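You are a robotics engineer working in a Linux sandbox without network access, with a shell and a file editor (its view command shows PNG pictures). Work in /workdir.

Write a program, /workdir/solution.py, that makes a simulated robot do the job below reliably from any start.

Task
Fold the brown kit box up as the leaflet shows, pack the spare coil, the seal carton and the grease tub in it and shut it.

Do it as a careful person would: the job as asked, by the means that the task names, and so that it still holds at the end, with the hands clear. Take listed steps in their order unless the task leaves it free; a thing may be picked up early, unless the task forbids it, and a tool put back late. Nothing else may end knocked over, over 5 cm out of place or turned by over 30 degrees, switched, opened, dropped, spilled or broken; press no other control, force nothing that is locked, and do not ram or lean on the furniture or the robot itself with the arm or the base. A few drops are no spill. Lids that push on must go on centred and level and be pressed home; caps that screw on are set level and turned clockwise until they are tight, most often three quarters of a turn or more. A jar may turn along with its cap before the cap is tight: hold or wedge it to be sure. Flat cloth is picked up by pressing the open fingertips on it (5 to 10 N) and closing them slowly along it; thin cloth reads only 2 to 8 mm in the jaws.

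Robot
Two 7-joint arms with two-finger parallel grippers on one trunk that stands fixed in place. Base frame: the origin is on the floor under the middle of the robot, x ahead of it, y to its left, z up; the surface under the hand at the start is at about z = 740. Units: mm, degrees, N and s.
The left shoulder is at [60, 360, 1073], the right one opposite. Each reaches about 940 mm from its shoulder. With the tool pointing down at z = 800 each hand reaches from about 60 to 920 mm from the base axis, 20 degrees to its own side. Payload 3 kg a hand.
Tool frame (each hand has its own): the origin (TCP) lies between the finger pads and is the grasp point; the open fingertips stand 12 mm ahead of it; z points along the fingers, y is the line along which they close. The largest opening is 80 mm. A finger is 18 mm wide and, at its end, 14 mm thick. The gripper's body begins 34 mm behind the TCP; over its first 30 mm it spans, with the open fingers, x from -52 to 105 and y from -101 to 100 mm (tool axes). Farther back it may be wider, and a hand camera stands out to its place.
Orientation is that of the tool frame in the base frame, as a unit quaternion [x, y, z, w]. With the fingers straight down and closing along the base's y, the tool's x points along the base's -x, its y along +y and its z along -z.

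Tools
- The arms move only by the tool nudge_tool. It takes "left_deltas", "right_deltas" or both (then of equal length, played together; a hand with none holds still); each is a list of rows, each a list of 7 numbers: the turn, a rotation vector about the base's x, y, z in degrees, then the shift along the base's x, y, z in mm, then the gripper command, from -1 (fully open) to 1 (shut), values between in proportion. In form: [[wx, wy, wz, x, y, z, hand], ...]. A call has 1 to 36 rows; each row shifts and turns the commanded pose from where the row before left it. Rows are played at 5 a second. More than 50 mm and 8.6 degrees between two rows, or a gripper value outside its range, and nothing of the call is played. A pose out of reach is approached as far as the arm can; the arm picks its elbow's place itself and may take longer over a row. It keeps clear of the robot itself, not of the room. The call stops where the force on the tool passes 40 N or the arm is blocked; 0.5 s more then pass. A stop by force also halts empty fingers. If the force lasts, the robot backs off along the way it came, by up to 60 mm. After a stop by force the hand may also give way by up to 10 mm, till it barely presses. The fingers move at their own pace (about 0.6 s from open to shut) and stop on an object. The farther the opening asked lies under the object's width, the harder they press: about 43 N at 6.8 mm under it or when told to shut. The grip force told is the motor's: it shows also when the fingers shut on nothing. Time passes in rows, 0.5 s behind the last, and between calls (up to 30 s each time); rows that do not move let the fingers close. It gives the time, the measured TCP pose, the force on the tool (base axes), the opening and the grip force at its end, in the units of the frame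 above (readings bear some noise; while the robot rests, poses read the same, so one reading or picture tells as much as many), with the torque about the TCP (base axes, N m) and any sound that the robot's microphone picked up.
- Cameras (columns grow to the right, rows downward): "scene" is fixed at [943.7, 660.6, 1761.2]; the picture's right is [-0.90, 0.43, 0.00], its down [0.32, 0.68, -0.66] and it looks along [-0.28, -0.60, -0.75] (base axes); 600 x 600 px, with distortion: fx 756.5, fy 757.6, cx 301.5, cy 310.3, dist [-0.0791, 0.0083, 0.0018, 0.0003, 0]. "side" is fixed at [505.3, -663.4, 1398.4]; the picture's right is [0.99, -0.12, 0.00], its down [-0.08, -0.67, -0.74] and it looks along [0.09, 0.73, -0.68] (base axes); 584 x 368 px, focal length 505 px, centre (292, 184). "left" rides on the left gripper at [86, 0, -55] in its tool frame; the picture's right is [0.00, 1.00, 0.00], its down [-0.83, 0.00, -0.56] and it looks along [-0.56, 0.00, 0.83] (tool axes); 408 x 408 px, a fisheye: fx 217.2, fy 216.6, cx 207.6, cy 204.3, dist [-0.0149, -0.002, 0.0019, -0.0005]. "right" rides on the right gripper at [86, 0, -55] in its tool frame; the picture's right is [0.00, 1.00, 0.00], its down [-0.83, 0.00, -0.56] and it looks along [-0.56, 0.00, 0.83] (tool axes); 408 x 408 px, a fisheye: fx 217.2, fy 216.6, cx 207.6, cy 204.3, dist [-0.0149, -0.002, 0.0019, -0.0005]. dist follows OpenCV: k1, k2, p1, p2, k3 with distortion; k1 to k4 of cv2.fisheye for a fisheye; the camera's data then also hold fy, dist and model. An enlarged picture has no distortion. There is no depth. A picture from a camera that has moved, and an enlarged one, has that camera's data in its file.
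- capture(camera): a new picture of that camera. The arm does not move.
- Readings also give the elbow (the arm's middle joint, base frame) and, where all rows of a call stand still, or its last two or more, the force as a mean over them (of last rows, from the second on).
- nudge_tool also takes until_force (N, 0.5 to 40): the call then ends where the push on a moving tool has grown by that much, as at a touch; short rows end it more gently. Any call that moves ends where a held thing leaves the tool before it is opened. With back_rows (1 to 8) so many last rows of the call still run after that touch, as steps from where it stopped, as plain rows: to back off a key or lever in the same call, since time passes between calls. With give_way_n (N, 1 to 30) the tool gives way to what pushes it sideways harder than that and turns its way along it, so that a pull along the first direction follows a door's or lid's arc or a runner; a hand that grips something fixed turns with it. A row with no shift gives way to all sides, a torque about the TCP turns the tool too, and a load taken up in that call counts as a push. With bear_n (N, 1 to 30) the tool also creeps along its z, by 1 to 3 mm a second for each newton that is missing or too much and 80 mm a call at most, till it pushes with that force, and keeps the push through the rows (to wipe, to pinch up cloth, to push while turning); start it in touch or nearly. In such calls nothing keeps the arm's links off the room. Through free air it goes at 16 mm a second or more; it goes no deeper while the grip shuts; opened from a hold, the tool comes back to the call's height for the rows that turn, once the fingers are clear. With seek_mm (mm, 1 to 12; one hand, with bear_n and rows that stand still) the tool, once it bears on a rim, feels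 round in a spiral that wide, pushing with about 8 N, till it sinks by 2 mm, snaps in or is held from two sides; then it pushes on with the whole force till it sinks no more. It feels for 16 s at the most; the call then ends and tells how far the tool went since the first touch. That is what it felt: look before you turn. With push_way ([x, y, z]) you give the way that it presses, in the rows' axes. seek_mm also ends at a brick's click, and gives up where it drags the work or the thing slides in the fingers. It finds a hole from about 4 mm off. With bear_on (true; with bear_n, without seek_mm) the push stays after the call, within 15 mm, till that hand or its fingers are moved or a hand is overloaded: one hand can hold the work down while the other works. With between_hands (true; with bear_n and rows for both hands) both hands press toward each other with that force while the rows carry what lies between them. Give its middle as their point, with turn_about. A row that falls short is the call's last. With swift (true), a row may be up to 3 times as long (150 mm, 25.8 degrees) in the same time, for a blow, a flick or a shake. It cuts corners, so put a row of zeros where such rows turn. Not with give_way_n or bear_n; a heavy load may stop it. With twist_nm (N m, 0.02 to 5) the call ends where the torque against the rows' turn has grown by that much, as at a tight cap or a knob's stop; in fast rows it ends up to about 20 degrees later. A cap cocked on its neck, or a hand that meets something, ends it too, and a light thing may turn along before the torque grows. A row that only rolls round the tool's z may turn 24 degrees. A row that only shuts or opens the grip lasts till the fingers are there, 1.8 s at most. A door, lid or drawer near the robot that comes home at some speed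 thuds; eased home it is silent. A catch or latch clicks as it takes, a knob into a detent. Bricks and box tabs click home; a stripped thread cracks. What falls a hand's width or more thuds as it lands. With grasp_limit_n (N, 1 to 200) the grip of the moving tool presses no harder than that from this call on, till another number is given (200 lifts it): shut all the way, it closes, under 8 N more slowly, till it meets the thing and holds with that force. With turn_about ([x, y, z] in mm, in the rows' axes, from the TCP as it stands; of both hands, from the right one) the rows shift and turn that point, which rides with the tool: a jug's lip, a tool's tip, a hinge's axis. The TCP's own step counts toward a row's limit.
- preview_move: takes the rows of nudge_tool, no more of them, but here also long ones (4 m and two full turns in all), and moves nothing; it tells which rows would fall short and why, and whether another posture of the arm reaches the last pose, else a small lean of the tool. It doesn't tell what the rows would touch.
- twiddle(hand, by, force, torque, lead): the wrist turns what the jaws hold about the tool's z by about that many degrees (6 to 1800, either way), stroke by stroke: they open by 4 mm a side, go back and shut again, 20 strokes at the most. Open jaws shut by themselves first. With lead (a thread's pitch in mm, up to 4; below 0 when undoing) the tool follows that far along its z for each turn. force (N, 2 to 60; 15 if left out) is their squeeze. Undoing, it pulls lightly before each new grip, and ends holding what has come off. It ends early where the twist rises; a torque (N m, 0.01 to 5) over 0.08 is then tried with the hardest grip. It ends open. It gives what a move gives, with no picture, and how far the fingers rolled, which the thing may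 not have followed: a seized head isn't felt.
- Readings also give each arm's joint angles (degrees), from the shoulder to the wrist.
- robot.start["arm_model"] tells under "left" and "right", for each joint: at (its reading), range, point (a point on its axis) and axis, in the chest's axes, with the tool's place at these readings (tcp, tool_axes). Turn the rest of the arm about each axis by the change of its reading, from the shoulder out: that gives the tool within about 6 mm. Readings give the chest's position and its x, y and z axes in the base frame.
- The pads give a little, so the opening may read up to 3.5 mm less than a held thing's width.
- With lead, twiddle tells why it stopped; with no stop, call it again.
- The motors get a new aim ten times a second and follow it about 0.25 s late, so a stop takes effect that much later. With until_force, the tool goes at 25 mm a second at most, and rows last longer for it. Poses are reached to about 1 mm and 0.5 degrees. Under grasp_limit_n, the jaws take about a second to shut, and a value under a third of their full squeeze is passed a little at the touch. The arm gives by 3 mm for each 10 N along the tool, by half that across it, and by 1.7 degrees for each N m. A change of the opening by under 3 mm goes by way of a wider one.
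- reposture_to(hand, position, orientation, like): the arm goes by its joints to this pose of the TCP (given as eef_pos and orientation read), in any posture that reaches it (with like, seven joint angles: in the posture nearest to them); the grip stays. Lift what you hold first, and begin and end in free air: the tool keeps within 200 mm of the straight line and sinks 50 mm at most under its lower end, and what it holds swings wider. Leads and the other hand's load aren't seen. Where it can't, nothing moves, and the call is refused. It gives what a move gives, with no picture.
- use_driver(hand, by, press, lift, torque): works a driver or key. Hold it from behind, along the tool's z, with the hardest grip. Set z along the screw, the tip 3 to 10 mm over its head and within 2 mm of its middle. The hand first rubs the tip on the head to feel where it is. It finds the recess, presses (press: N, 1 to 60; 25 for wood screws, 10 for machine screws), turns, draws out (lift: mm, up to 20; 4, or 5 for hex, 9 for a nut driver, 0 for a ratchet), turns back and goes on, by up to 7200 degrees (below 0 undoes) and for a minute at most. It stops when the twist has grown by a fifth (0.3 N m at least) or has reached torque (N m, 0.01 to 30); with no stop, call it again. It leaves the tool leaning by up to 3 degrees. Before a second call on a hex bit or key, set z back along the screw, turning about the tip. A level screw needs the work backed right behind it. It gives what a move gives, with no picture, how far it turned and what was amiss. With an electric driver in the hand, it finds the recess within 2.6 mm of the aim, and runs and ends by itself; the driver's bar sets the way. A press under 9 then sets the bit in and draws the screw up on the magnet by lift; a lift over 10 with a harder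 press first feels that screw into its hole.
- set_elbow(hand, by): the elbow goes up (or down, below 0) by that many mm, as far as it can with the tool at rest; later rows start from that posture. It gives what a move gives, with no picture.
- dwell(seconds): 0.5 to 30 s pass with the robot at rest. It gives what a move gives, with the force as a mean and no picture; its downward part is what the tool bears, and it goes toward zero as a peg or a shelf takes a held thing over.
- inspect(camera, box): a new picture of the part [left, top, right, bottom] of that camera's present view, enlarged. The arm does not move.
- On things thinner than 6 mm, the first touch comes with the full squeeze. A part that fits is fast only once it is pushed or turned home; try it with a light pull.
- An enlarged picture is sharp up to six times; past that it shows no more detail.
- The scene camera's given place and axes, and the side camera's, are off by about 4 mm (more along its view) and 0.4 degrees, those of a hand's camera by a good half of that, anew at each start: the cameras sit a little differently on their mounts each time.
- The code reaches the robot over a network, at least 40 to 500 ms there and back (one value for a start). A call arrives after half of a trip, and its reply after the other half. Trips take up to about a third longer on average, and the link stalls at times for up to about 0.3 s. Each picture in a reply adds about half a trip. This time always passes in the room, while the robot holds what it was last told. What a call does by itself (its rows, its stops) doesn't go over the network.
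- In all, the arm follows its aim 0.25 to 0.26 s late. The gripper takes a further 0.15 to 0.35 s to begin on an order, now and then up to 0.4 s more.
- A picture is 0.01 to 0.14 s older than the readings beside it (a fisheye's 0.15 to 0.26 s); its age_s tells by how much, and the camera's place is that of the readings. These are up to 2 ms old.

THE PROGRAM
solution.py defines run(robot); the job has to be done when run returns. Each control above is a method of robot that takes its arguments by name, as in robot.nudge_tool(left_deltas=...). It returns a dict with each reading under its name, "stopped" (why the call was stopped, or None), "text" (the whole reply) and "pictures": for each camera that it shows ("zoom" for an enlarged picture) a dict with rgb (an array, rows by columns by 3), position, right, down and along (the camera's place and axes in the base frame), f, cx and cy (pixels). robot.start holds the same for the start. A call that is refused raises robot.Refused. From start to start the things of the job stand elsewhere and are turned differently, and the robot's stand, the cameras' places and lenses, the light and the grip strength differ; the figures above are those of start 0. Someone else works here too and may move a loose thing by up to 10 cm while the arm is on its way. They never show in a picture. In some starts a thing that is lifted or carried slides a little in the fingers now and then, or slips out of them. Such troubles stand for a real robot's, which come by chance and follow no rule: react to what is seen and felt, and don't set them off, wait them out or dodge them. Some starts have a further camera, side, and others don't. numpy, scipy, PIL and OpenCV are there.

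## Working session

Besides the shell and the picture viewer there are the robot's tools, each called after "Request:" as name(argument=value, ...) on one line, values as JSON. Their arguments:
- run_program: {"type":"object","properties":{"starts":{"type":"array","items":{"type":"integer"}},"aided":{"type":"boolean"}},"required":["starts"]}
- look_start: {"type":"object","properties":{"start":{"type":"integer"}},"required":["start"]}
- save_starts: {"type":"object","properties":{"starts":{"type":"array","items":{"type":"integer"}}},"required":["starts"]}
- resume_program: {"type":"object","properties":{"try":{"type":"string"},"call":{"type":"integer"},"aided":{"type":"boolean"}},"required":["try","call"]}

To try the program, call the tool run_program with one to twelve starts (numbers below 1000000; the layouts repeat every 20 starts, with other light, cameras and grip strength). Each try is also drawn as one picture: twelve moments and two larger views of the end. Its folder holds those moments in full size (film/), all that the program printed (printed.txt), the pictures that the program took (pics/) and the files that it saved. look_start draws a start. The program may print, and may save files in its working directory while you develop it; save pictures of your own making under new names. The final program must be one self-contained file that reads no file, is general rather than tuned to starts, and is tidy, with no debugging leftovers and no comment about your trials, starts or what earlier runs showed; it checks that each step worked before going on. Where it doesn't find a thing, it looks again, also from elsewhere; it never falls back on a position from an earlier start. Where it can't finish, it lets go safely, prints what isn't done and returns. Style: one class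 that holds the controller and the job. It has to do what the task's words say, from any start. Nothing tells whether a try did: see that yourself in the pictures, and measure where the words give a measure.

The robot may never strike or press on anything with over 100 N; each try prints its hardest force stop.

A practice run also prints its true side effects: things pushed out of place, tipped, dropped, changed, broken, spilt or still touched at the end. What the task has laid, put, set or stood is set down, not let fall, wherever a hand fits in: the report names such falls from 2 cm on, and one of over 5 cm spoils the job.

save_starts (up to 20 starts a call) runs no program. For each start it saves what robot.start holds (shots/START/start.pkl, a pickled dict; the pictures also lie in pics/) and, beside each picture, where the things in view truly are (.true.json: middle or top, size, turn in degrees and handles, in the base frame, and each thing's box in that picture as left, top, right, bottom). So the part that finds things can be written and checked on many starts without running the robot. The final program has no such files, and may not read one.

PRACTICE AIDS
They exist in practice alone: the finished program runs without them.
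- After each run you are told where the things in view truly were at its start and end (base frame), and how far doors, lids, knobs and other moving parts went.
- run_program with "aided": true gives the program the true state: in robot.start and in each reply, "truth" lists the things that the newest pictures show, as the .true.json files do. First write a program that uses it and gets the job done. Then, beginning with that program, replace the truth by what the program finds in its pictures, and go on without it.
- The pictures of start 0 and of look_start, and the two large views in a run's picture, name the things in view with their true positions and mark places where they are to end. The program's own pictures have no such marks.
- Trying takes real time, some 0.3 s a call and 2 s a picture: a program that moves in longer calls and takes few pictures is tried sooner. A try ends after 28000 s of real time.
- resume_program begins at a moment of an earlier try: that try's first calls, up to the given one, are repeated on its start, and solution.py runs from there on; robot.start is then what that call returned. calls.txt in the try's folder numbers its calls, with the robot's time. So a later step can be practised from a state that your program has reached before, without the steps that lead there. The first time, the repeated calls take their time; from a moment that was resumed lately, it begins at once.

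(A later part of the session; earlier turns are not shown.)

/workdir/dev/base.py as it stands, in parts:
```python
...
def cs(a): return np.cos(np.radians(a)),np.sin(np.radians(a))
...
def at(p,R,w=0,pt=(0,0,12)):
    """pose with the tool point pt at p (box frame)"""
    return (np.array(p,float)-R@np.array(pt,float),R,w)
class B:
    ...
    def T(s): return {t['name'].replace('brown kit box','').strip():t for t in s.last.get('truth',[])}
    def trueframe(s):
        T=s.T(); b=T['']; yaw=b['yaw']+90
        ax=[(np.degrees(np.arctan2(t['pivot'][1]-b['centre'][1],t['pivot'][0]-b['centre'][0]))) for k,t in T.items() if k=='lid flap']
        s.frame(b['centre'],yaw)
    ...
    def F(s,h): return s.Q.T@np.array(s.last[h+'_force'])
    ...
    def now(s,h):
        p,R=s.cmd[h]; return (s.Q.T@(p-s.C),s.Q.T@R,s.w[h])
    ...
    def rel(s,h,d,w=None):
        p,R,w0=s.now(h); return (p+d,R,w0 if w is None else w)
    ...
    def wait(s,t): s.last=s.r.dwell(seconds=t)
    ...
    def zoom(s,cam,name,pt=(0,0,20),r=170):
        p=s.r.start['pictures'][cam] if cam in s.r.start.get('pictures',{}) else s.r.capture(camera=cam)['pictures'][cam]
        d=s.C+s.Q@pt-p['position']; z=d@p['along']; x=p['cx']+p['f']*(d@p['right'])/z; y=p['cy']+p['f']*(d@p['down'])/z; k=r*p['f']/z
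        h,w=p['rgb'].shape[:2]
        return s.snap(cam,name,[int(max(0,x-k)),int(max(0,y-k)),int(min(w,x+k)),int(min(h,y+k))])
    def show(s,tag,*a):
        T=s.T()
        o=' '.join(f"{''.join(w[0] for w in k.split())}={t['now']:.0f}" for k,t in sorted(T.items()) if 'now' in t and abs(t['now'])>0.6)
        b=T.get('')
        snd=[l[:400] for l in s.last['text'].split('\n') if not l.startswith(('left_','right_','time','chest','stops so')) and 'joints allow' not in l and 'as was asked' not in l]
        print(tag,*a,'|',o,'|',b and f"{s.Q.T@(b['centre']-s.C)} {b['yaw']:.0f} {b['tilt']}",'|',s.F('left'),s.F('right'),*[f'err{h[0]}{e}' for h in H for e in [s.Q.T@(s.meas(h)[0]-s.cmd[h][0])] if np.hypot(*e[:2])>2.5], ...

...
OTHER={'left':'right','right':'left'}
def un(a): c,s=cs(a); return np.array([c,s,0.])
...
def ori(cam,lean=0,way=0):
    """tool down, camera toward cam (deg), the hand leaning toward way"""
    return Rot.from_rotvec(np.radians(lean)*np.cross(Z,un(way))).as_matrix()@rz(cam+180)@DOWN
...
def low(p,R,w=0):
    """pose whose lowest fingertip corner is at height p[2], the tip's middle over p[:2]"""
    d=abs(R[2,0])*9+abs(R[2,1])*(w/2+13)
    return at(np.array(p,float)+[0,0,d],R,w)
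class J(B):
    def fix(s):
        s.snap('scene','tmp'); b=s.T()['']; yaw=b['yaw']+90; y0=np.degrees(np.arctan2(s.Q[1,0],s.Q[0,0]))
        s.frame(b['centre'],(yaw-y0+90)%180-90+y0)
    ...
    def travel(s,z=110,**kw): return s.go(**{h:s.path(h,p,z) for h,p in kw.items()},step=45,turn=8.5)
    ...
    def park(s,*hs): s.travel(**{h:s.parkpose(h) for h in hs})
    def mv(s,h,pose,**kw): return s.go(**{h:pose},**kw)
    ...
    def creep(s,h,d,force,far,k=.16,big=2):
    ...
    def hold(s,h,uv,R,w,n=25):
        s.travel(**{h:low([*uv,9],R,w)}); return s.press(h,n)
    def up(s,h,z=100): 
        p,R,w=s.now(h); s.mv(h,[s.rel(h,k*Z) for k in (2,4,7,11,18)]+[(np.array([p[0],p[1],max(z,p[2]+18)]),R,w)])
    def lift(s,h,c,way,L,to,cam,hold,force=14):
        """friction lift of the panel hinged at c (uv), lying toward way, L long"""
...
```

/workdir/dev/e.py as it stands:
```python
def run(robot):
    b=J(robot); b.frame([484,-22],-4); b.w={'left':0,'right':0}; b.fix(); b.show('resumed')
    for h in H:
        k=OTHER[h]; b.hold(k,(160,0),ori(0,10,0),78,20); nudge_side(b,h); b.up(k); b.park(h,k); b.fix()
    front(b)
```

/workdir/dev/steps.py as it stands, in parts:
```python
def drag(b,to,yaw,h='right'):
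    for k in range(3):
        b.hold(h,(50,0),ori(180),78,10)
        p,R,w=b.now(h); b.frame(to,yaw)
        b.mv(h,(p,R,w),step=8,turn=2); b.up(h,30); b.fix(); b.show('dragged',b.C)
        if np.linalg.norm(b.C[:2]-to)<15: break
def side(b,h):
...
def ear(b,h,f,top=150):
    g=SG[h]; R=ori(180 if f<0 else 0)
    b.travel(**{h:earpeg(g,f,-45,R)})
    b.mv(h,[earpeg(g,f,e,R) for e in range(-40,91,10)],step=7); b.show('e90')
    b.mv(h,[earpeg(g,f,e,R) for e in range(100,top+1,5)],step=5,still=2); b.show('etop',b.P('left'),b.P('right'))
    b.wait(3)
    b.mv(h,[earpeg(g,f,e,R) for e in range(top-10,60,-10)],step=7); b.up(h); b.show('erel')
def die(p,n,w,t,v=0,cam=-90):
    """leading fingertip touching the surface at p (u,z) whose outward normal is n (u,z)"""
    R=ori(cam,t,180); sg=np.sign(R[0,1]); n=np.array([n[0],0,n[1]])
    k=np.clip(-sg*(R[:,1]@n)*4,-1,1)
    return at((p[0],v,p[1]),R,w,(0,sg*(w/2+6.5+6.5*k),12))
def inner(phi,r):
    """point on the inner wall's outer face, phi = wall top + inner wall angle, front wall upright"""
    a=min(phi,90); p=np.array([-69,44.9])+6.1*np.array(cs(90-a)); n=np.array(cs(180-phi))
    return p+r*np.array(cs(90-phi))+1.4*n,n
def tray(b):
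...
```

```bash
cd /workdir; cat dev/steps.py; cat dev/e.py; cat dev/mk.sh dev/log.sh dev/mont.py dev/cam.py
```

```text
def drag(b,to,yaw,h='right'):
    for k in range(3):
        b.hold(h,(50,0),ori(180),78,10)
        p,R,w=b.now(h); b.frame(to,yaw)
        b.mv(h,(p,R,w),step=8,turn=2); b.up(h,30); b.fix(); b.show('dragged',b.C)
        if np.linalg.norm(b.C[:2]-to)<15: break
def side(b,h):
    g=SG[h]; k=OTHER[h]
    b.lift(h,(0,81.5*g),90*g,43.5,50,180,lambda: b.hold(k,(0,-45*g),ori(-90*g,10,-90*g),50))
    b.mv(h,b.rel(h,[0,25*g,0]),step=5); b.show('rest')
    R=ori(90*g); c=(0,81.5*g)
    b.travel(z=40,**{h:at((0,145*g,8),R)})
    b.mv(h,[at((0,(81.5+9+1.4+43.5*cs(a)[0])*g,max(4,43.5*cs(a)[1]-10)),R) for a in range(25,91,5)],step=4); b.show('90')
    R=ori(90*g,8,90*g)
    b.mv(h,[b.peg(c,90*g,34,a,R) for a in range(95,166,5)],step=4,still=2); b.show(165)
    b.wait(5)
    b.mv(h,[b.peg(c,90*g,34,a,R) for a in range(160,85,-10)]+[at((0,120*g,36),R)],step=8); b.show('rel')
    b.up(k); b.show('up')
def earpeg(g,f,e,R,d=32,z=29,s=88):
    """g: side, f: -1 front, +1 back"""
    hinge=np.array([66*f,g*(81.5+(z+6)/np.tan(np.radians(s))),z]); co,si=cs(e)
    t=np.array([f*co,-g*si,0]); n=np.array([f*si,g*co,0])
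    loc=R.T@n; corner=R@np.array([9*np.clip(loc[0]*4,-1,1),13*np.clip(loc[1]*4,-1,1),0])
    sup=9*abs(loc[0])+13*abs(loc[1]); corner=corner+n*(sup-corner@n)
    return at(hinge+d*t+1.4*n+corner,R)
def ear(b,h,f,top=150):
    g=SG[h]; R=ori(180 if f<0 else 0)
    b.travel(**{h:earpeg(g,f,-45,R)})
    b.mv(h,[earpeg(g,f,e,R) for e in range(-40,91,10)],step=7); b.show('e90')
    b.mv(h,[earpeg(g,f,e,R) for e in range(100,top+1,5)],step=5,still=2); b.show('etop',b.P('left'),b.P('right'))
    b.wait(3)
    b.mv(h,[earpeg(g,f,e,R) for e in range(top-10,60,-10)],step=7); b.up(h); b.show('erel')
def die(p,n,w,t,v=0,cam=-90):
    """leading fingertip touching the surface at p (u,z) whose outward normal is n (u,z)"""
    R=ori(cam,t,180); sg=np.sign(R[0,1]); n=np.array([n[0],0,n[1]])
    k=np.clip(-sg*(R[:,1]@n)*4,-1,1)
    return at((p[0],v,p[1]),R,w,(0,sg*(w/2+6.5+6.5*k),12))
def inner(phi,r):
    """point on the inner wall's outer face, phi = wall top + inner wall angle, front wall upright"""
    a=min(phi,90); p=np.array([-69,44.9])+6.1*np.array(cs(90-a)); n=np.array(cs(180-phi))
    return p+r*np.array(cs(90-phi))+1.4*n,n
def tray(b):
    b.trueframe(); b.park('left','right')
    drag(b,[470,-20],0); b.park('right')
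    side(b,'right'); b.fix()
    b.park('left','right')
    side(b,'left'); b.fix()
    b.park('left','right')
    for h in H:
        k=OTHER[h]
        b.hold(k,(160,0),ori(0,10,0),78,20); ear(b,h,-1); b.up(k); b.park(h,k); b.fix()
        b.hold(k,(-115,0),ori(180),78,20); ear(b,h,1); b.up(k); b.park(h,k); b.fix()
    b.show('tray')
def front(b):
    h,k='left','right'; v=42
    b.lift(h,(-69,v),180,94,50,90,lambda: b.hold(k,(15,-42),ori(-90,10,-90),50),force=7)
    b.mv(h,b.rel(h,[-40,0,0]),step=5); b.show('rest')
    b.up(k); b.fix(); b.hold(k,(160,-20),ori(0,15,0),78); b.fix()
    w,t=34,15
    D=lambda p,n,t=t: die(p,n,w,t,v,90)
    b.travel(**{h:D((-178,22),(-1,0))})
    P=lambda a: (-69-94*cs(a)[0]-1.4-5,max(22,94*cs(a)[1]-16))
    b.mv(h,[D(P(a),(-1,0)) for a in range(25,76,5)],step=6); b.show('75')
    for phi in range(0,151,15):
        b.mv(h,D(*inner(phi,max(22,30-phi/8)),t if phi<=105 else t*(150-phi)/45),step=3,still=2); b.show(phi,b.P(h))
    b.mv(h,at((-66,v,18),ori(90),w),step=2,still=2); b.show('down',b.P(h))
    for w in (24,16,8,0):
        b.mv(h,at((-66,v,18),ori(90),w),still=4); b.show('pinch',w,b.last[h+'_gripper_width'])
    b.up(k); b.travel(**{k:low((-65,-50,56),ori(-90,10,-90))})
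    for n in (4,10,20,30): b.creep(k,-Z,n,12,.3,2); b.show('top',n,b.P(k))
    b.up(k)
    b.mv(h,at((-66,v,18),ori(90),30),still=4); b.show('open'); b.up(h); b.up(k); b.park(h,k); b.fix(); b.show('end')
    b.zoom('scene','f2',(-40,0,20),130)
def nudge_side(b,h,a=95):
    g=SG[h]; R=ori(90*g,8,90*g); c=(0,81.5*g)
    b.travel(**{h:b.peg(c,90*g,34,65,R)})
    b.mv(h,b.peg(c,90*g,34,a,R),step=3,still=2); b.show('in')
    b.mv(h,b.peg(c,90*g,34,65,R),step=6); b.up(h); b.show('side')
def shove(b,h,c,way,L,a0,to,R,tip,deep=12,z0=1.5):
    """face of the finger against the raised edge"""
    o=un(way); c=np.array([*c,0.])
    A=lambda r,z: at(c+r*o+z*Z,R,0,tip)
    b.mv(h,[b.rel(h,o*(L+8-(b.P(h,tip)-c)@o)),A(L+8,10),A(L+5,z0)],step=8)
    b.mv(h,A(L+4,z0),step=.5); b.show('low',b.P(h,tip))
    b.creep(h,-o,5,14,.25,2); r=(b.P(h,tip)-c)@o; b.show('touch',round(r,1))
    for a in range(a0,to+1,5):
        b.mv(h,A(L*cs(a)[0]-1,max(z0,L*cs(a)[1]-deep)),step=3,still=2); b.show(a)
def front(b):
    h,k='left','right'; v=42
    b.lift(h,(-69,v),180,94,38,90,lambda: b.hold(k,(15,-42),ori(-90,10,-90),50),force=7)
    b.mv(h,b.rel(h,[-30,0,0]),step=5); b.show('rest')
    R=ori(90); shove(b,h,(-69,v),180,94,15,60,R,(0,13*np.sign(R[0,1]),12),deep=16)
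    b.mv(h,b.rel(h,[-55,0,0]),step=6); b.show('rest')
    b.up(k); b.fix(); b.hold(k,(160,-20),ori(0,15,0),78); b.fix()
    roll(b)
def roll(b):
    h,k='left','right'; v=42
    w,t=34,15
    D=lambda p,n,t=t: die(p,n,w,t,v,90)
    b.travel(**{h:D((-178,22),(-1,0))})
    P=lambda a: (-69-94*cs(a)[0]-1.4-5,max(22,94*cs(a)[1]-16))
    b.mv(h,[D(P(a),(-1,0)) for a in range(25,76,5)],step=6); b.show('75')
    for phi in range(0,151,15):
        b.mv(h,D(*inner(phi,max(22,30-phi/8)),t if phi<=105 else t*(150-phi)/45),step=3,still=2); b.show(phi,b.P(h))
    b.mv(h,at((-66,v,18),ori(90),w),step=2,still=2); b.show('down',b.P(h))
    for w in (24,16,8,0):
        b.mv(h,at((-66,v,18),ori(90),w),still=4); b.show('pinch',w,b.last[h+'_gripper_width'])
    b.up(k); b.travel(**{k:low((-65,-50,56),ori(-90,10,-90))})
    for n in (4,10,20,30): b.creep(k,-Z,n,12,.3,2); b.show('top',n,b.P(k))
    b.up(k)
    b.mv(h,at((-66,v,18),ori(90),30),still=4); b.show('open'); b.up(h); b.park(h,k); b.fix(); b.show('end')
    b.zoom('scene','f2',(-40,0,20),130)
def run(robot):
    b=J(robot); b.frame([484,-22],-4); b.w={'left':0,'right':0}; b.fix(); b.show('resumed')
    for h in H:
        k=OTHER[h]; b.hold(k,(160,0),ori(0,10,0),78,20); nudge_side(b,h); b.up(k); b.park(h,k); b.fix()
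    front(b)
#!/bin/bash
# usage: mk.sh file ; builds solution.py from base + file, with console output diverted to log.txt
cd /workdir; cat dev/base.py "$@" > solution.py
cat >> solution.py <<'EOT'
_run=run
def run(robot):
    import contextlib
    import traceback
    with open('log.txt','w') as f, contextlib.redirect_stdout(f):
        try: _run(robot)
        except Exception: print(traceback.format_exc())
EOT
python3 -m py_compile solution.py
#!/bin/bash
cd /workdir/runs; d=$(ls | tail -1); echo $d; cut -c1-${1:-200} $d/log.txt
import sys,glob
from PIL import Image, ImageDraw
import os
# usage: mont.py cols size files...
cols=int(sys.argv[1]); sz=int(sys.argv[2]); fs=sys.argv[3:]
rows=(len(fs)+cols-1)//cols
W=Image.new('RGB',(cols*sz,rows*sz))
for j,f in enumerate(fs):
    im=Image.open(f).convert('RGB'); k=sz/max(im.size); im=im.resize((int(im.width*k),int(im.height*k)),Image.LANCZOS)
    ImageDraw.Draw(im).text((3,3),os.path.basename(f)[:-4],fill=(255,0,0))
    W.paste(im,((j%cols)*sz,(j//cols)*sz))
W.save('/tmp/m.png')
import numpy as np, cv2
def project(pic,P):
    d=np.asarray(P,float)-pic['position']
    x,y,z=d@pic['right'],d@pic['down'],d@pic['along']
    m=pic.get('model'); k=pic.get('dist')
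    if m=='fisheye':
        r=np.hypot(x,y)+1e-9; t=np.arctan2(r,z)
        s=t*(1+k[0]*t**2+k[1]*t**4+k[2]*t**6+k[3]*t**8)/r
        a,b=x*s,y*s
    else:
        a,b=x/z,y/z
        if k is not None:
            r2=a*a+b*b; s=1+k[0]*r2+k[1]*r2**2+k[4]*r2**3
            a,b=a*s+2*k[2]*a*b+k[3]*(r2+2*a*a),b*s+k[2]*(r2+2*b*b)+2*k[3]*a*b
    return np.stack([pic['f']*a+pic['cx'],pic.get('fy',pic['f'])*b+pic['cy']],-1)
def ortho(pic,c,yaw,us,vs,z,off=-0.5):
    U,V=np.meshgrid(us,vs); a=np.radians(yaw)
    P=np.stack([c[0]+U*np.cos(a)-V*np.sin(a),c[1]+U*np.sin(a)+V*np.cos(a),U*0+z],-1)
    q=(project(pic,P)+off).astype(np.float32)
    return cv2.remap(pic['rgb'],q[...,0],q[...,1],cv2.INTER_CUBIC)
```

Request:
resume_program(try="032_start0", call=150, aided=true)

```text
start 0: the program ran to its end; ended at 602 s after 146 calls; force stops 5, the hardest at 41 N; side effects: none; picture: runs/033_start0/film.png
truly, at the start (base frame, mm): brown kit box middle [551.0, -33.0, 741.0], turned -101.0 degrees; spare coil middle [527.0, 181.0, 754.0], turned 120.0 degrees; brown kit box inside top [553.0, -34.0, 743.0], turned -101.0 degrees; seal carton middle [693.0, 196.0, 753.0], turned 73.0 degrees; grease tub middle [635.0, -268.0, 754.0], turned 151.0 degrees; brown kit box right side middle [530.0, -134.0, 741.0], turned to 0.0 degrees (shut 90.0, open 0.0); brown kit box right back ear middle [619.0, -152.0, 741.0], turned to 0.0 degrees (shut 90.0, open 0.0); brown kit box right front ear middle [440.0, -116.0, 741.0], turned to -0.0 degrees (shut 90.0, open 0.0); brown kit box right lid wing middle [708.0, -160.0, 741.0], turned to 0.0 degrees (shut 90.0, open 0.0); locating ring middle [538.0, 402.0, 745.0], turned 90.0 degrees; sprue bush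 middle [628.0, 407.0, 761.0], turned -90.0 degrees; brown kit box left front ear middle [481.0, 86.0, 741.0], turned to -0.0 degrees (shut 90.0, open 0.0); brown kit box back wall middle [640.0, -51.0, 741.0], turned to -0.0 degrees (shut 90.0, open 0.0); brown kit box left side middle [572.0, 68.0, 741.0], turned to 0.0 degrees (shut 90.0, open 0.0); spacer block middle [443.0, 457.0, 757.0], turned -90.0 degrees; lifting eye middle [688.0, 407.0, 773.0], turned -90.0 degrees
truly, at the end (base frame, mm): brown kit box middle [461.0, 6.0, 742.0], turned -116.0 degrees; spare coil middle [527.0, 181.0, 754.0], turned 120.0 degrees; brown kit box inside top [463.0, 5.0, 743.0], turned -116.0 degrees; seal carton middle [693.0, 196.0, 753.0], turned 73.0 degrees; grease tub middle [635.0, -268.0, 754.0], turned 151.0 degrees; locating ring middle [538.0, 402.0, 745.0], turned 90.0 degrees; spacer block middle [443.0, 457.0, 757.0], turned -90.0 degrees; brown kit box right back ear middle [497.0, -120.0, 760.0], turned to -26.8 degrees (shut 90.0, open 0.0); core insert middle [538.0, 465.0, 751.0], turned -90.0 degrees; sprue bush middle [628.0, 407.0, 761.0], turned -90.0 degrees; brown kit box right lid wing middle [580.0, -157.0, 742.0], turned to 0.9 degrees (shut 90.0, open 0.0); brown kit box left front ear middle [425.0, 84.0, 762.0], turned to 89.0 degrees (shut 90.0, open 0.0); brown kit box left side middle [497.0, 79.0, 763.0], turned to 91.3 degrees (shut 90.0, open 0.0); brown kit box right side middle [423.0, -71.0, 763.0], turned to 77.0 degrees (shut 90.0, open 0.0); spacer block middle [443.0, 527.0, 757.0], turned -90.0 degrees; guide pillar middle [628.0, 467.0, 761.0], turned -90.0 degrees
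truly, parts that move: brown kit box right side turns from 90 (shut) to 0 (open) degrees: 0 at the start, 0 to 156.2 on the way, 77 at the end; brown kit box right back ear turns from 90 (shut) to 0 (open) degrees: 0 at the start, -64.3 to 0.1 on the way, -26.8 at the end; brown kit box right front ear turns from 90 (shut) to 0 (open) degrees: -0 at the start, -62.5 to -0 on the way, -33.9 at the end; brown kit box right lid wing turns from 90 (shut) to 0 (open) degrees: 0 at the start, 0 to 1 on the way, 0.9 at the end; brown kit box left front ear turns from 90 (shut) to 0 (open) degrees: -0 at the start, -63.3 to 158.3 on the way, 89 at the end; brown kit box back wall turns from 90 (shut) to 0 (open) degrees: -0 at the start, -1.4 to 0.6 on the way, -0 at the end; brown kit box left side turns from 90 (shut) to 0 (open) degrees: 0 at the start, 0 to 157.1 on the way, 91.3 at the end; brown kit box left back ear turns from 90 (shut) to 0 (open) degrees: 0 at the start, -67.2 to 79.7 on the way, 48.7 at the end
```

```bash
cd /workdir; dev/log.sh 260
```

```text
033_start0
resumed | lfe=91 ls=92 rbe=-34 rlw=1 rs=91 | [0. 0. 2.] -115 0 | [ 0.3 -0.1 -0.5] [ 0.3 -0.1  0. ] taken
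in | lbe=49 lfe=91 ls=92 rbe=-34 rlw=1 wt=1 | [-0.9 -0.4  2. ] -115 0 | [-0.1  3.1  0.3] [-5.  -4.5 19.7]
side | lbe=49 lfe=91 ls=92 rbe=-34 rlw=1 rs=91 | [-0.9 -0.4  2. ] -115 0 | [-0.2  0.6  0.2] [-4.2 -3.3 18.3]
in | lbe=49 rbe=-34 rfe=-26 rlw=1 rs=93 wt=1 | [ 1.3 -0.5  2. ] -115 0 | [-3.7  0.6 19.5] [ 0.5 -0.2 -0.1]
side | lbe=49 ls=92 rbe=-34 rfe=-26 rlw=1 rs=91 | [ 1.3 -0.5  2. ] -115 0 | [-2.4  1.3 18.1] [-0.1 -0.8  0.3]
edge 92.9 -1.3 9 | lbe=49 lfe=91 ls=92 rbe=-34 rfe=-26 rs=91 | [0.9 0.4 1. ] -115 0 | [-6.5  2.5 -0.5] [-1.4 -2.4 24.8]
lift 6:3/1 14:4/0 22:5/-0 30:4/1 38:4/1 | fw=27 iw=10 lbe=49 lfe=91 ls=92 rbe=-34 rfe=-26 rs=91 wt=12 | [1.8 0.8 1. ] -115 0 | [-3.7  1.4  0.7] [-0.4 -2.5 24.3]
rest | fw=7 lbe=49 lfe=91 ls=92 rbe=-34 rfe=-26 rs=91 | [1.8 0.8 1. ] -115 0 | [ 0.4 -0.3  0.7] [-0.6 -1.7 24.6]
low [-166.3   41.6    1.5] | fw=7 lbe=49 lfe=91 ls=92 rbe=-34 rfe=-26 rs=91 | [1.8 0.8 1. ] -115 0 | [-0.3 -1.2  0.3] [ 0.1 -2.3 24.1]
touch 90.8 | fw=7 lbe=49 lfe=91 ls=92 rbe=-34 rfe=-26 rs=91 | [1.8 0.8 1. ] -115 0 | [-5.5  0.7  0.1] [ 0.2 -2.1 24.6]
15 | fw=11 lbe=49 lfe=91 ls=92 rbe=-34 rfe=-26 rs=91 | [1.8 0.8 1. ] -115 0 | [-2.9  1.3 -0.3] [-0.2 -1.6 24.3]
20 | fw=15 iw=2 lbe=49 lfe=91 ls=92 rbe=-34 rfe=-26 rs=91 wt=2 | [1.8 0.8 1. ] -115 0 | [-3.5  2.   1.1] [ 0.3 -0.9 24.7]
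25 | fw=17 iw=3 lbe=49 lfe=91 ls=92 rbe=-34 rfe=-26 rs=91 wt=4 | [1.8 0.8 1. ] -115 0 | [-4.6  4.   1.3] [-0.1 -2.  24.4] errr[ 2.4  0.9 10.3]
30 | fw=20 iw=6 lbe=49 lfe=91 ls=92 rbe=-34 rfe=-26 rs=91 wt=7 | [1.8 0.8 1. ] -115 0 | [-5.2 -0.3  1. ] [ 0.8 -1.  23.7] errr[ 2.6  1.1 10.2]
35 | fw=23 iw=8 lbe=49 lfe=91 ls=92 rbe=-34 rfe=-26 rs=91 wt=8 | [2.7 1.3 1. ] -115 0 | [-6.   3.7  3.5] [ 0.9 -1.7 23.5] errr[ 2.7  1.  10.2]
40 | fw=26 iw=9 lbe=49 lfe=91 ls=92 rbe=-34 rfe=-26 rs=91 wt=10 | [2.7 1.3 1. ] -115 0 | [-4.9 -0.4  1.8] [ 1.4 -1.3 24.7] errr[ 2.7  1.  10.2]
45 | fw=31 iw=10 lbe=49 lfe=91 ls=92 rbe=-34 rfe=-26 rs=91 wt=12 | [2.7 1.3 1. ] -115 0 | [-4.4  1.7  1.4] [ 1.7 -2.1 24.2] errr[ 2.8  1.  10.2]
50 | fw=34 iw=13 lbe=49 lfe=91 ls=92 rbe=-34 rfe=-26 rs=91 wt=14 | [2.7 1.3 1. ] -115 0 | [-5.6  3.2  4.2] [ 1.2 -1.6 23.8] errr[ 2.8  1.  10.2]
55 | fw=36 iw=14 lbe=49 lfe=91 ls=92 rbe=-34 rfe=-26 rs=91 wt=16 | [2.7 1.3 1. ] -115 0 | [-5.1  0.4  5.2] [ 1.5 -0.2 23.7] errr[ 2.8  1.  10.2]
60 | fw=43 iw=14 lbe=49 lfe=91 ls=92 rbe=-34 rfe=-26 rs=91 wt=17 | [2.7 1.3 1. ] -115 0 | [-3.9  1.   2.8] [ 1.1 -0.9 24.3] errr[ 2.9  1.  10.2]
rest | fw=18 iw=1 lbe=49 lfe=91 ls=92 rbe=-34 rfe=-27 rs=91 wt=4 | [2.7 1.3 1. ] -115 0 | [ 0.1 -0.  -0.8] [ 1.8 -0.7 23.2] errr[ 2.9  1.  10.2]
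75 | fw=60 iw=7 lbe=49 lfe=91 rbe=-34 rlw=1 wt=12 | [0.5 1.3 2. ] -115 0 | [-1.4  0.6  1.9] [-2.8 -4.1 23.3] errr[1.9 2.2 9.8]
0 [-100.3   41.2   73.3] | fw=81 iw=7 lbe=49 lfe=91 rbe=-34 rlw=1 wt=12 | [0.5 1.3 2. ] -115 1 | [-1.  -2.   0.6] [-1.9 -3.9 22.7] errr[2.  2.3 9.8]
15 [-90.9  41.6  71.5] | fw=87 iw=8 lbe=49 lfe=91 rbe=-34 rlw=1 wt=14 | [1.4 1.8 2. ] -115 0 | [-2.6  0.3  2.2] [-2.8 -3.4 22.6] errr[2.1 2.5 9.8]
30 [-82.9  41.6  66.9] | fw=91 iw=11 lfe=92 ls=92 rbe=-34 rlw=1 wt=18 | [1.4 1.8 1. ] -115 0 | [-1.7 -1.8  5. ] [-2.5 -2.4 22. ] errr[2.1 2.5 9.8]
45 [-77.4  40.8  61.4] | fw=91 iw=13 lfe=92 ls=92 rbe=-34 rlw=1 wt=30 | [1.4 1.8 1. ] -115 0 | [-1.3  1.3  5.6] [-0.9 -3.4 22.5] errr[2.1 2.5 9.8]
60 [-73.9  41.1  54.9] | fw=90 iw=13 lfe=91 ls=92 rbe=-34 rlw=1 wt=45 | [1.4 1.8 2. ] -115 0 | [1.6 0.6 6.4] [-2.3 -3.1 22.5] errr[2.1 2.5 9.8]
75 [-66.3  41.6  48.8] | fw=92 iw=12 lfe=109 ls=91 rbe=-34 rlw=1 wt=60 | [1.4 1.8 2. ] -115 0 | [-4.3 -1.4  2.2] [-1.6 -2.6 22.4] errr[2.2 2.6 9.8]
90 [-57.1  42.6  42.6] | fw=91 iw=9 lfe=104 ls=91 rbe=-34 rlw=1 wt=80 | [1.4 1.8 2. ] -115 0 | [-1.2 -0.7  3.8] [-2.4 -2.6 21.7] errr[2.2 2.6 9.8]
105 [-57.2  42.1  37.2] | fw=91 iw=9 lfe=98 ls=91 rbe=-34 rlw=1 wt=92 | [1.4 1.8 2. ] -115 0 | [0.3 2.  3.2] [-2.4 -3.2 22.6] errr[2.2 2.6 9.8]
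120 [-58.5  41.8  33.8] | fw=91 iw=13 lfe=94 ls=92 rbe=-34 rlw=1 wt=99 | [1.4 1.8 2. ] -115 0 | [ 0.4 -0.4  7.2] [-2.7 -2.  22.1] errr[2.2 2.6 9.8]
135 [-61.   41.9  30.8] | fw=91 iw=26 lfe=93 ls=92 rbe=-34 rlw=1 wt=100 | [1.4 1.8 2. ] -115 0 | [3.3 0.5 7.3] [-1.7 -3.2 21.8] errr[2.4 2.6 9.7]
150 [-65.   41.9  27.9] | bw=-1 fw=90 iw=43 lfe=92 ls=92 rbe=-34 rlw=1 wt=100 | [1.4 1.8 2. ] -115 0 | [4.2 1.2 5.4] [-2.5 -1.8 22.6] errl[ 2.6 -0.1  1.4] errr[2.4 2.6 9.7]
down [-64.2  42.6  18.3] | bw=-1 fw=90 iw=54 lfe=90 ls=92 rbe=-34 rlw=1 wt=100 | [1.4 1.8 2. ] -115 0 | [2.4 1.  3. ] [-2.6 -3.  22.7] errr[2.4 2.6 9.7]
pinch 24 24.7 | bw=-1 fw=88 iw=59 lfe=90 ls=92 l=1 rbe=-34 rlw=1 wt=98 | [0.5 1.3 2. ] -115 0 | [ 6.8 -0.8  2.3] [-2.7 -2.5 21.9] errl[2.7 0.2 0.8] errr[2.  2.8 9.7]
!! [-61.3  42.1  19.4] 5 | fw=88 iw=61 lfe=90 ls=92 rbe=-33 rlw=1 wt=97 | [0.5 1.3 2. ] -115 0 | [ 2.4 -1.   0.8] [-1.1  0.   0.8] errr[ 0.6  3.1 10.2] stopped in row 1 (right hand): the force on the tool passed its limit at 40 N (the readings are from after t
pinch 16 19.5 | fw=88 iw=61 lfe=90 ls=92 rbe=-33 rlw=1 wt=97 | [0.5 1.3 2. ] -115 0 | [ 2.4 -1.   0.8] [-1.1  0.   0.8] errr[ 0.6  3.1 10.2] stopped in row 1 (right hand): the force on the tool passed its limit at 40 N (the readings are from after the stop); t
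pinch 8 16.9 | fw=90 iw=78 lfe=90 ls=92 rbe=-29 rlw=1 wt=84 | [-2.7  1.   2. ] -115 0 | [ 1.7 -0.3  4. ] [0.9 0.7 1. ] errr[ 0.9  3.2 10.1]
pinch 0 16.9 | fw=90 iw=79 lfe=90 ls=92 rbe=-29 rlw=1 wt=84 | [-2.7  1.   1. ] -115 0 | [1.5 0.1 4.7] [ 0.1 -0.9 -1. ] errr[ 0.9  3.2 10.1]
!! [ 34.1 -34.4 107.3] 14 | fw=91 iw=84 lbe=49 lfe=90 ls=92 rbe=-29 rfe=-51 rs=78 wt=80 | [-4.   1.5  1. ] -115 0 | [0.8 0.6 5.4] [ 0.8 -0.1  0.3] right hand out of reach, approached as far as the arm can: row 8 (row 8: the arm would meet the other arm; short 
top 4 [ 34.8 -35.5  94.2] | fw=91 iw=90 lbe=49 lfe=90 ls=92 rbe=-28 rfe=-51 rs=78 wt=76 | [-3.6  0.5  1. ] -115 0 | [-2.2  0.3  5.7] [ 0.7 -0.  -0.8]
top 10 [ 35.  -34.3  83.2] | fw=90 iw=110 lbe=49 lfe=90 ls=92 rbe=-27 rfe=-46 rs=77 wt=71 | [-0.4  0.9  2. ] -115 0 | [-0.5 -0.3  6.5] [-0.1  0.6 -0.4]
top 20 [ 35.1 -34.6  70.4] | fw=90 iw=110 lbe=49 lfe=90 ls=91 rbe=-27 rfe=-45 rs=77 wt=71 | [-0.4  0.9  2. ] -115 0 | [-0.1  0.4  5.8] [-0.3  0.2 -0.4]
top 30 [ 35.3 -34.2  58.5] | fw=90 iw=110 lbe=49 lfe=90 ls=91 rbe=-27 rfe=-45 rs=76 wt=71 | [-0.4  0.9  2. ] -115 0 | [-0.1  0.   4.2] [0.4 0.7 0.4]
open | fw=86 iw=79 lbe=49 lfe=89 ls=91 rbe=-27 rfe=-40 rs=76 wt=68 | [-8.   0.7  2. ] -114 0 | [1.  0.2 1.6] [-0.7 -1.2 -1.1]
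end | lfe=89 ls=91 rbe=-27 rlw=1 rs=77 | [0. 0. 2.] -116 0 | [-0.3  0.4  0.3] [-1.  -0.3 -0.2]
```

```bash
cd /workdir; python3 - <<'E'
s=open('dev/steps.py').read()
i=s.index('def tray(b)')
s=s[:i]+'''def tray(b):
    b.trueframe(); b.park('left','right')
    drag(b,[470,-20],0); b.park('right')
    side(b,'right'); b.fix()
    b.park('left','right')
    side(b,'left'); b.fix()
    b.park('left','right')
    for h in H:
        k=OTHER[h]
        b.hold(k,(160,0),ori(0,10,0),78,20); b.fix(); ear(b,h,-1); b.up(k); b.park(h,k); b.fix()
        b.hold(k,(-115,0),ori(180),78,20); b.fix(); ear(b,h,1); b.up(k); b.park(h,k); b.fix()
    b.show('tray')
def shove(b,h,c,way,L,a0,to,R,tip,deep=12,z0=1.5):
    """face of the finger against the raised edge"""
    o=un(way); c=np.array([*c,0.])
    A=lambda r,z: at(c+r*o+z*Z,R,0,tip)
    b.mv(h,[b.rel(h,o*(L+8-(b.P(h,tip)-c)@o)),A(L+8,10),A(L+5,z0)],step=8)
    b.mv(h,A(L+4,z0),step=.5)
    b.creep(h,-o,5,14,.25,2); r=(b.P(h,tip)-c)@o; b.show('touch',round(r,1))
    b.mv(h,[A(L*cs(a)[0]-1,max(z0,L*cs(a)[1]-deep)) for a in range(a0,to+1,5)],step=3,still=2); b.show(to)
def front(b):
    h,k='left','right'; v=42
    b.lift(h,(-69,v),180,94,38,90,lambda: b.hold(k,(15,-42),ori(-90,10,-90),50),force=7)
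    b.mv(h,b.rel(h,[-30,0,0]),step=5); b.show('rest')
    R=ori(90); shove(b,h,(-69,v),180,94,15,60,R,(0,13*np.sign(R[0,1]),12),deep=16)
    b.mv(h,b.rel(h,[-55,0,0]),step=6); b.show('rest')
    b.up(k); b.fix(); b.hold(k,(160,-20),ori(0,15,0),78); b.fix()
    roll(b)
def roll(b):
    h,k='left','right'; v=42
    w,t=34,15
    W=lambda: b.last[h+'_gripper_width']
    D=lambda p,n,t=t: die(p,n,w,t,v,90)
    b.travel(**{h:D((-178,22),(-1,0))})
    P=lambda a: (-69-94*cs(a)[0]-1.4-5,max(22,94*cs(a)[1]-16))
    b.mv(h,[D(P(a),(-1,0)) for a in range(25,76,5)],step=6); b.show('75')
    for phi in range(0,151,15):
        b.mv(h,D(*inner(phi,max(22,30-phi/8)),t if phi<=105 else t*(150-phi)/45),step=3,still=2 if phi%45==0 else 0)
        if phi%45==0: b.show(phi,b.P(h))
    b.mv(h,at((-64,v,18),ori(90),w),step=2,still=2); b.show('down',b.P(h))
    b.up(k); b.park(k); b.show('free')
    b.mv(h,at((-64,v,10),ori(90),w),step=1,still=2); b.show('down',b.P(h))
    for w in (24,16,0):
        b.mv(h,at((-64,v,10),ori(90),w),still=4); b.show('pinch',w,W())
    for i in range(12):
        if W()<10.5: break
        b.wait(3); b.show('wait',W())
    b.mv(h,b.now(h),still=3,grasp_limit_n=12); b.show('light',W())
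    for i in range(6):
        b.mv(h,b.rel(h,-1.5*Z),step=.5,still=2); b.show('push',b.P(h),W())
        if b.F(h)[2]>28: break
    b.zoom('scene','f1',(-40,0,20),130)
    if abs(b.T().get('wall top',{'now':0})['now']-90)>5:
        b.mv(h,b.rel(h,2*Z),step=.5,still=2,grasp_limit_n=9)
        R=ori(-90,12,-90)
        b.travel(**{k:low((-65,-120,70),R)}); b.mv(k,low((-65,-58,56),R),step=8); 
        for n in (4,10,20,30): b.creep(k,-Z,n,12,.3,2); b.show('top',n,b.P(k))
        b.up(k); b.park(k)
    b.mv(h,b.rel(h,0*Z,30),still=4); b.show('open'); b.up(h); b.park(h,k); b.fix(); b.show('end')
    b.zoom('scene','f2',(-40,0,20),130)
'''
open('dev/steps.py','w').write(s)
open('dev/e.py','w').write('''def run(robot):
    import time
    b=J(robot); tray(b); front(b)
''')
E
grep -o '"name": "[^"]*"' shots/0/pics/*scene.true.json shots/0/*/*.true.json 2>/dev/null | cut -d: -f3 | sort -u | head -40; dev/mk.sh dev/steps.py dev/e.py
```

```text
 "brown kit box back wall"
 "brown kit box inside"
 "brown kit box left front ear"
 "brown kit box left side"
 "brown kit box right back ear"
 "brown kit box right front ear"
 "brown kit box right lid wing"
 "brown kit box right side"
 "brown kit box"
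 "grease tub"
 "lifting eye"
 "locating ring"
 "seal carton"
 "spacer block"
 "spare coil"
 "sprue bush"
```

Request:
run_program(starts=[0,20], aided=true)

```text
start 0: the program ran to its end; ended at 538 s after 260 calls; force stops 1, the hardest at 43 N; side effects: none; picture: runs/034_start0/film.png
truly, at the start (base frame, mm): brown kit box middle [551.0, -33.0, 741.0], turned -101.0 degrees; spare coil middle [527.0, 181.0, 754.0], turned 120.0 degrees; brown kit box inside top [553.0, -34.0, 743.0], turned -101.0 degrees; seal carton middle [693.0, 196.0, 753.0], turned 73.0 degrees; grease tub middle [635.0, -268.0, 754.0], turned 151.0 degrees; brown kit box right side middle [530.0, -134.0, 741.0], turned to 0.0 degrees (shut 90.0, open 0.0); brown kit box right back ear middle [619.0, -152.0, 741.0], turned to 0.0 degrees (shut 90.0, open 0.0); brown kit box right front ear middle [440.0, -116.0, 741.0], turned to -0.0 degrees (shut 90.0, open 0.0); brown kit box right lid wing middle [708.0, -160.0, 741.0], turned to 0.0 degrees (shut 90.0, open 0.0); locating ring middle [538.0, 402.0, 745.0], turned 90.0 degrees; sprue bush middle [628.0, 407.0, 761.0], turned -90.0 degrees; brown kit box left front ear middle [481.0, 86.0, 741.0], turned to -0.0 degrees (shut 90.0, open 0.0); brown kit box back wall middle [640.0, -51.0, 741.0], turned to -0.0 degrees (shut 90.0, open 0.0); brown kit box left side middle [572.0, 68.0, 741.0], turned to 0.0 degrees (shut 90.0, open 0.0); spacer block middle [443.0, 457.0, 757.0], turned -90.0 degrees; lifting eye middle [688.0, 407.0, 773.0], turned -90.0 degrees
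truly, at the end (base frame, mm): brown kit box middle [487.0, -22.0, 741.0], turned -95.0 degrees; spare coil middle [527.0, 181.0, 754.0], turned 120.0 degrees; brown kit box inside top [489.0, -22.0, 743.0], turned -95.0 degrees; seal carton middle [693.0, 196.0, 753.0], turned 73.0 degrees; grease tub middle [635.0, -268.0, 754.0], turned 151.0 degrees; locating ring middle [538.0, 402.0, 745.0], turned 90.0 degrees; spacer block middle [443.0, 457.0, 757.0], turned -90.0 degrees; core insert middle [538.0, 465.0, 751.0], turned -90.0 degrees; brown kit box right side middle [480.0, -103.0, 763.0], turned to 89.9 degrees (shut 90.0, open 0.0); sprue bush middle [628.0, 407.0, 761.0], turned -90.0 degrees; spacer block middle [443.0, 527.0, 757.0], turned -90.0 degrees; brown kit box right front ear middle [417.0, -70.0, 763.0], turned to 89.5 degrees (shut 90.0, open 0.0); brown kit box right back ear middle [551.0, -85.0, 763.0], turned to 83.8 degrees (shut 90.0, open 0.0); guide pillar middle [628.0, 467.0, 761.0], turned -90.0 degrees; brown kit box left side middle [495.0, 60.0, 763.0], turned to 89.9 degrees (shut 90.0, open 0.0); core insert middle [538.0, 527.0, 751.0], turned -90.0 degrees
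truly, parts that move: brown kit box right side turns from 90 (shut) to 0 (open) degrees: 0 at the start, 0 to 157.1 on the way, 89.9 at the end; brown kit box right back ear turns from 90 (shut) to 0 (open) degrees: 0 at the start, -67.2 to 147.4 on the way, 83.8 at the end; brown kit box right front ear turns from 90 (shut) to 0 (open) degrees: -0 at the start, -62.6 to 155.7 on the way, 89.5 at the end; brown kit box right lid wing turns from 90 (shut) to 0 (open) degrees: 0 at the start, 0 to 0.2 on the way, 0.2 at the end; brown kit box left front ear turns from 90 (shut) to 0 (open) degrees: -0 at the start, -62.7 to 157.4 on the way, 89.5 at the end; brown kit box back wall turns from 90 (shut) to 0 (open) degrees: -0 at the start, -0.4 to 1.3 on the way, 0 at the end; brown kit box left side turns from 90 (shut) to 0 (open) degrees: 0 at the start, 0 to 156.5 on the way, 89.9 at the end; brown kit box left back ear turns from 90 (shut) to 0 (open) degrees: 0 at the start, -65.1 to 148.3 on the way, 84.3 at the end

start 20: the program ran to its end; ended at 514 s after 265 calls; force stops 0; side effects: none; picture: runs/034_start20/film.png
truly, at the start (base frame, mm): brown kit box middle [551.0, -33.0, 741.0], turned -101.0 degrees; spare coil middle [527.0, 181.0, 754.0], turned 120.0 degrees; brown kit box inside top [553.0, -34.0, 743.0], turned -101.0 degrees; seal carton middle [693.0, 196.0, 753.0], turned 73.0 degrees; grease tub middle [635.0, -268.0, 754.0], turned 151.0 degrees; sprue bush middle [628.0, 407.0, 761.0], turned -90.0 degrees; lifting eye middle [688.0, 407.0, 773.0], turned -90.0 degrees; brown kit box right side middle [530.0, -134.0, 741.0], turned to 0.0 degrees (shut 90.0, open 0.0); brown kit box right back ear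 middle [619.0, -152.0, 741.0], turned to 0.0 degrees (shut 90.0, open 0.0); brown kit box right front ear middle [440.0, -116.0, 741.0], turned to -0.0 degrees (shut 90.0, open 0.0); locating ring middle [538.0, 402.0, 745.0], turned 90.0 degrees; guide pillar middle [628.0, 467.0, 761.0], turned -90.0 degrees; return spring middle [688.0, 467.0, 769.0], turned -90.0 degrees; pin holder middle [658.0, 467.0, 754.0], turned -90.0 degrees; brown kit box left side middle [572.0, 68.0, 741.0], turned to 0.0 degrees (shut 90.0, open 0.0); core insert middle [538.0, 465.0, 751.0], turned -90.0 degrees
truly, at the end (base frame, mm): brown kit box middle [492.0, -21.0, 742.0], turned -97.0 degrees; spare coil middle [527.0, 181.0, 754.0], turned 120.0 degrees; brown kit box inside top [493.0, -21.0, 743.0], turned -97.0 degrees; seal carton middle [693.0, 196.0, 753.0], turned 73.0 degrees; grease tub middle [635.0, -268.0, 754.0], turned 151.0 degrees; locating ring middle [538.0, 402.0, 745.0], turned 90.0 degrees; spacer block middle [443.0, 457.0, 757.0], turned -90.0 degrees; brown kit box right side middle [481.0, -102.0, 763.0], turned to 88.9 degrees (shut 90.0, open 0.0); core insert middle [538.0, 465.0, 751.0], turned -90.0 degrees; sprue bush middle [628.0, 407.0, 761.0], turned -90.0 degrees; spacer block middle [443.0, 527.0, 757.0], turned -90.0 degrees; brown kit box right front ear middle [419.0, -67.0, 764.0], turned to 89.5 degrees (shut 90.0, open 0.0); brown kit box right back ear middle [552.0, -86.0, 763.0], turned to 83.9 degrees (shut 90.0, open 0.0); guide pillar middle [628.0, 467.0, 761.0], turned -90.0 degrees; brown kit box left side middle [501.0, 60.0, 763.0], turned to 90.0 degrees (shut 90.0, open 0.0); core insert middle [538.0, 527.0, 751.0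], turned -90.0 degrees
truly, parts that move: brown kit box right side turns from 90 (shut) to 0 (open) degrees: 0 at the start, 0 to 156.6 on the way, 88.9 at the end; brown kit box right back ear turns from 90 (shut) to 0 (open) degrees: 0 at the start, -65.6 to 147.5 on the way, 83.9 at the end; brown kit box right front ear turns from 90 (shut) to 0 (open) degrees: -0 at the start, -62.9 to 154.5 on the way, 89.5 at the end; brown kit box left side turns from 90 (shut) to 0 (open) degrees: 0 at the start, 0 to 155.9 on the way, 90 at the end; brown kit box left front ear turns from 90 (shut) to 0 (open) degrees: -0 at the start, -62.8 to 152.8 on the way, 89.5 at the end; brown kit box back wall turns from 90 (shut) to 0 (open) degrees: -0 at the start, -0.4 to 0.3 on the way, -0 at the end; brown kit box left back ear turns from 90 (shut) to 0 (open) degrees: 0 at the start, -63.2 to 148.7 on the way, 84.6 at the end; brown kit box lid turns from 90 (shut) to 0 (open) degrees: 0 at the start, -0.1 to 0.1 on the way, 0.1 at the end
```

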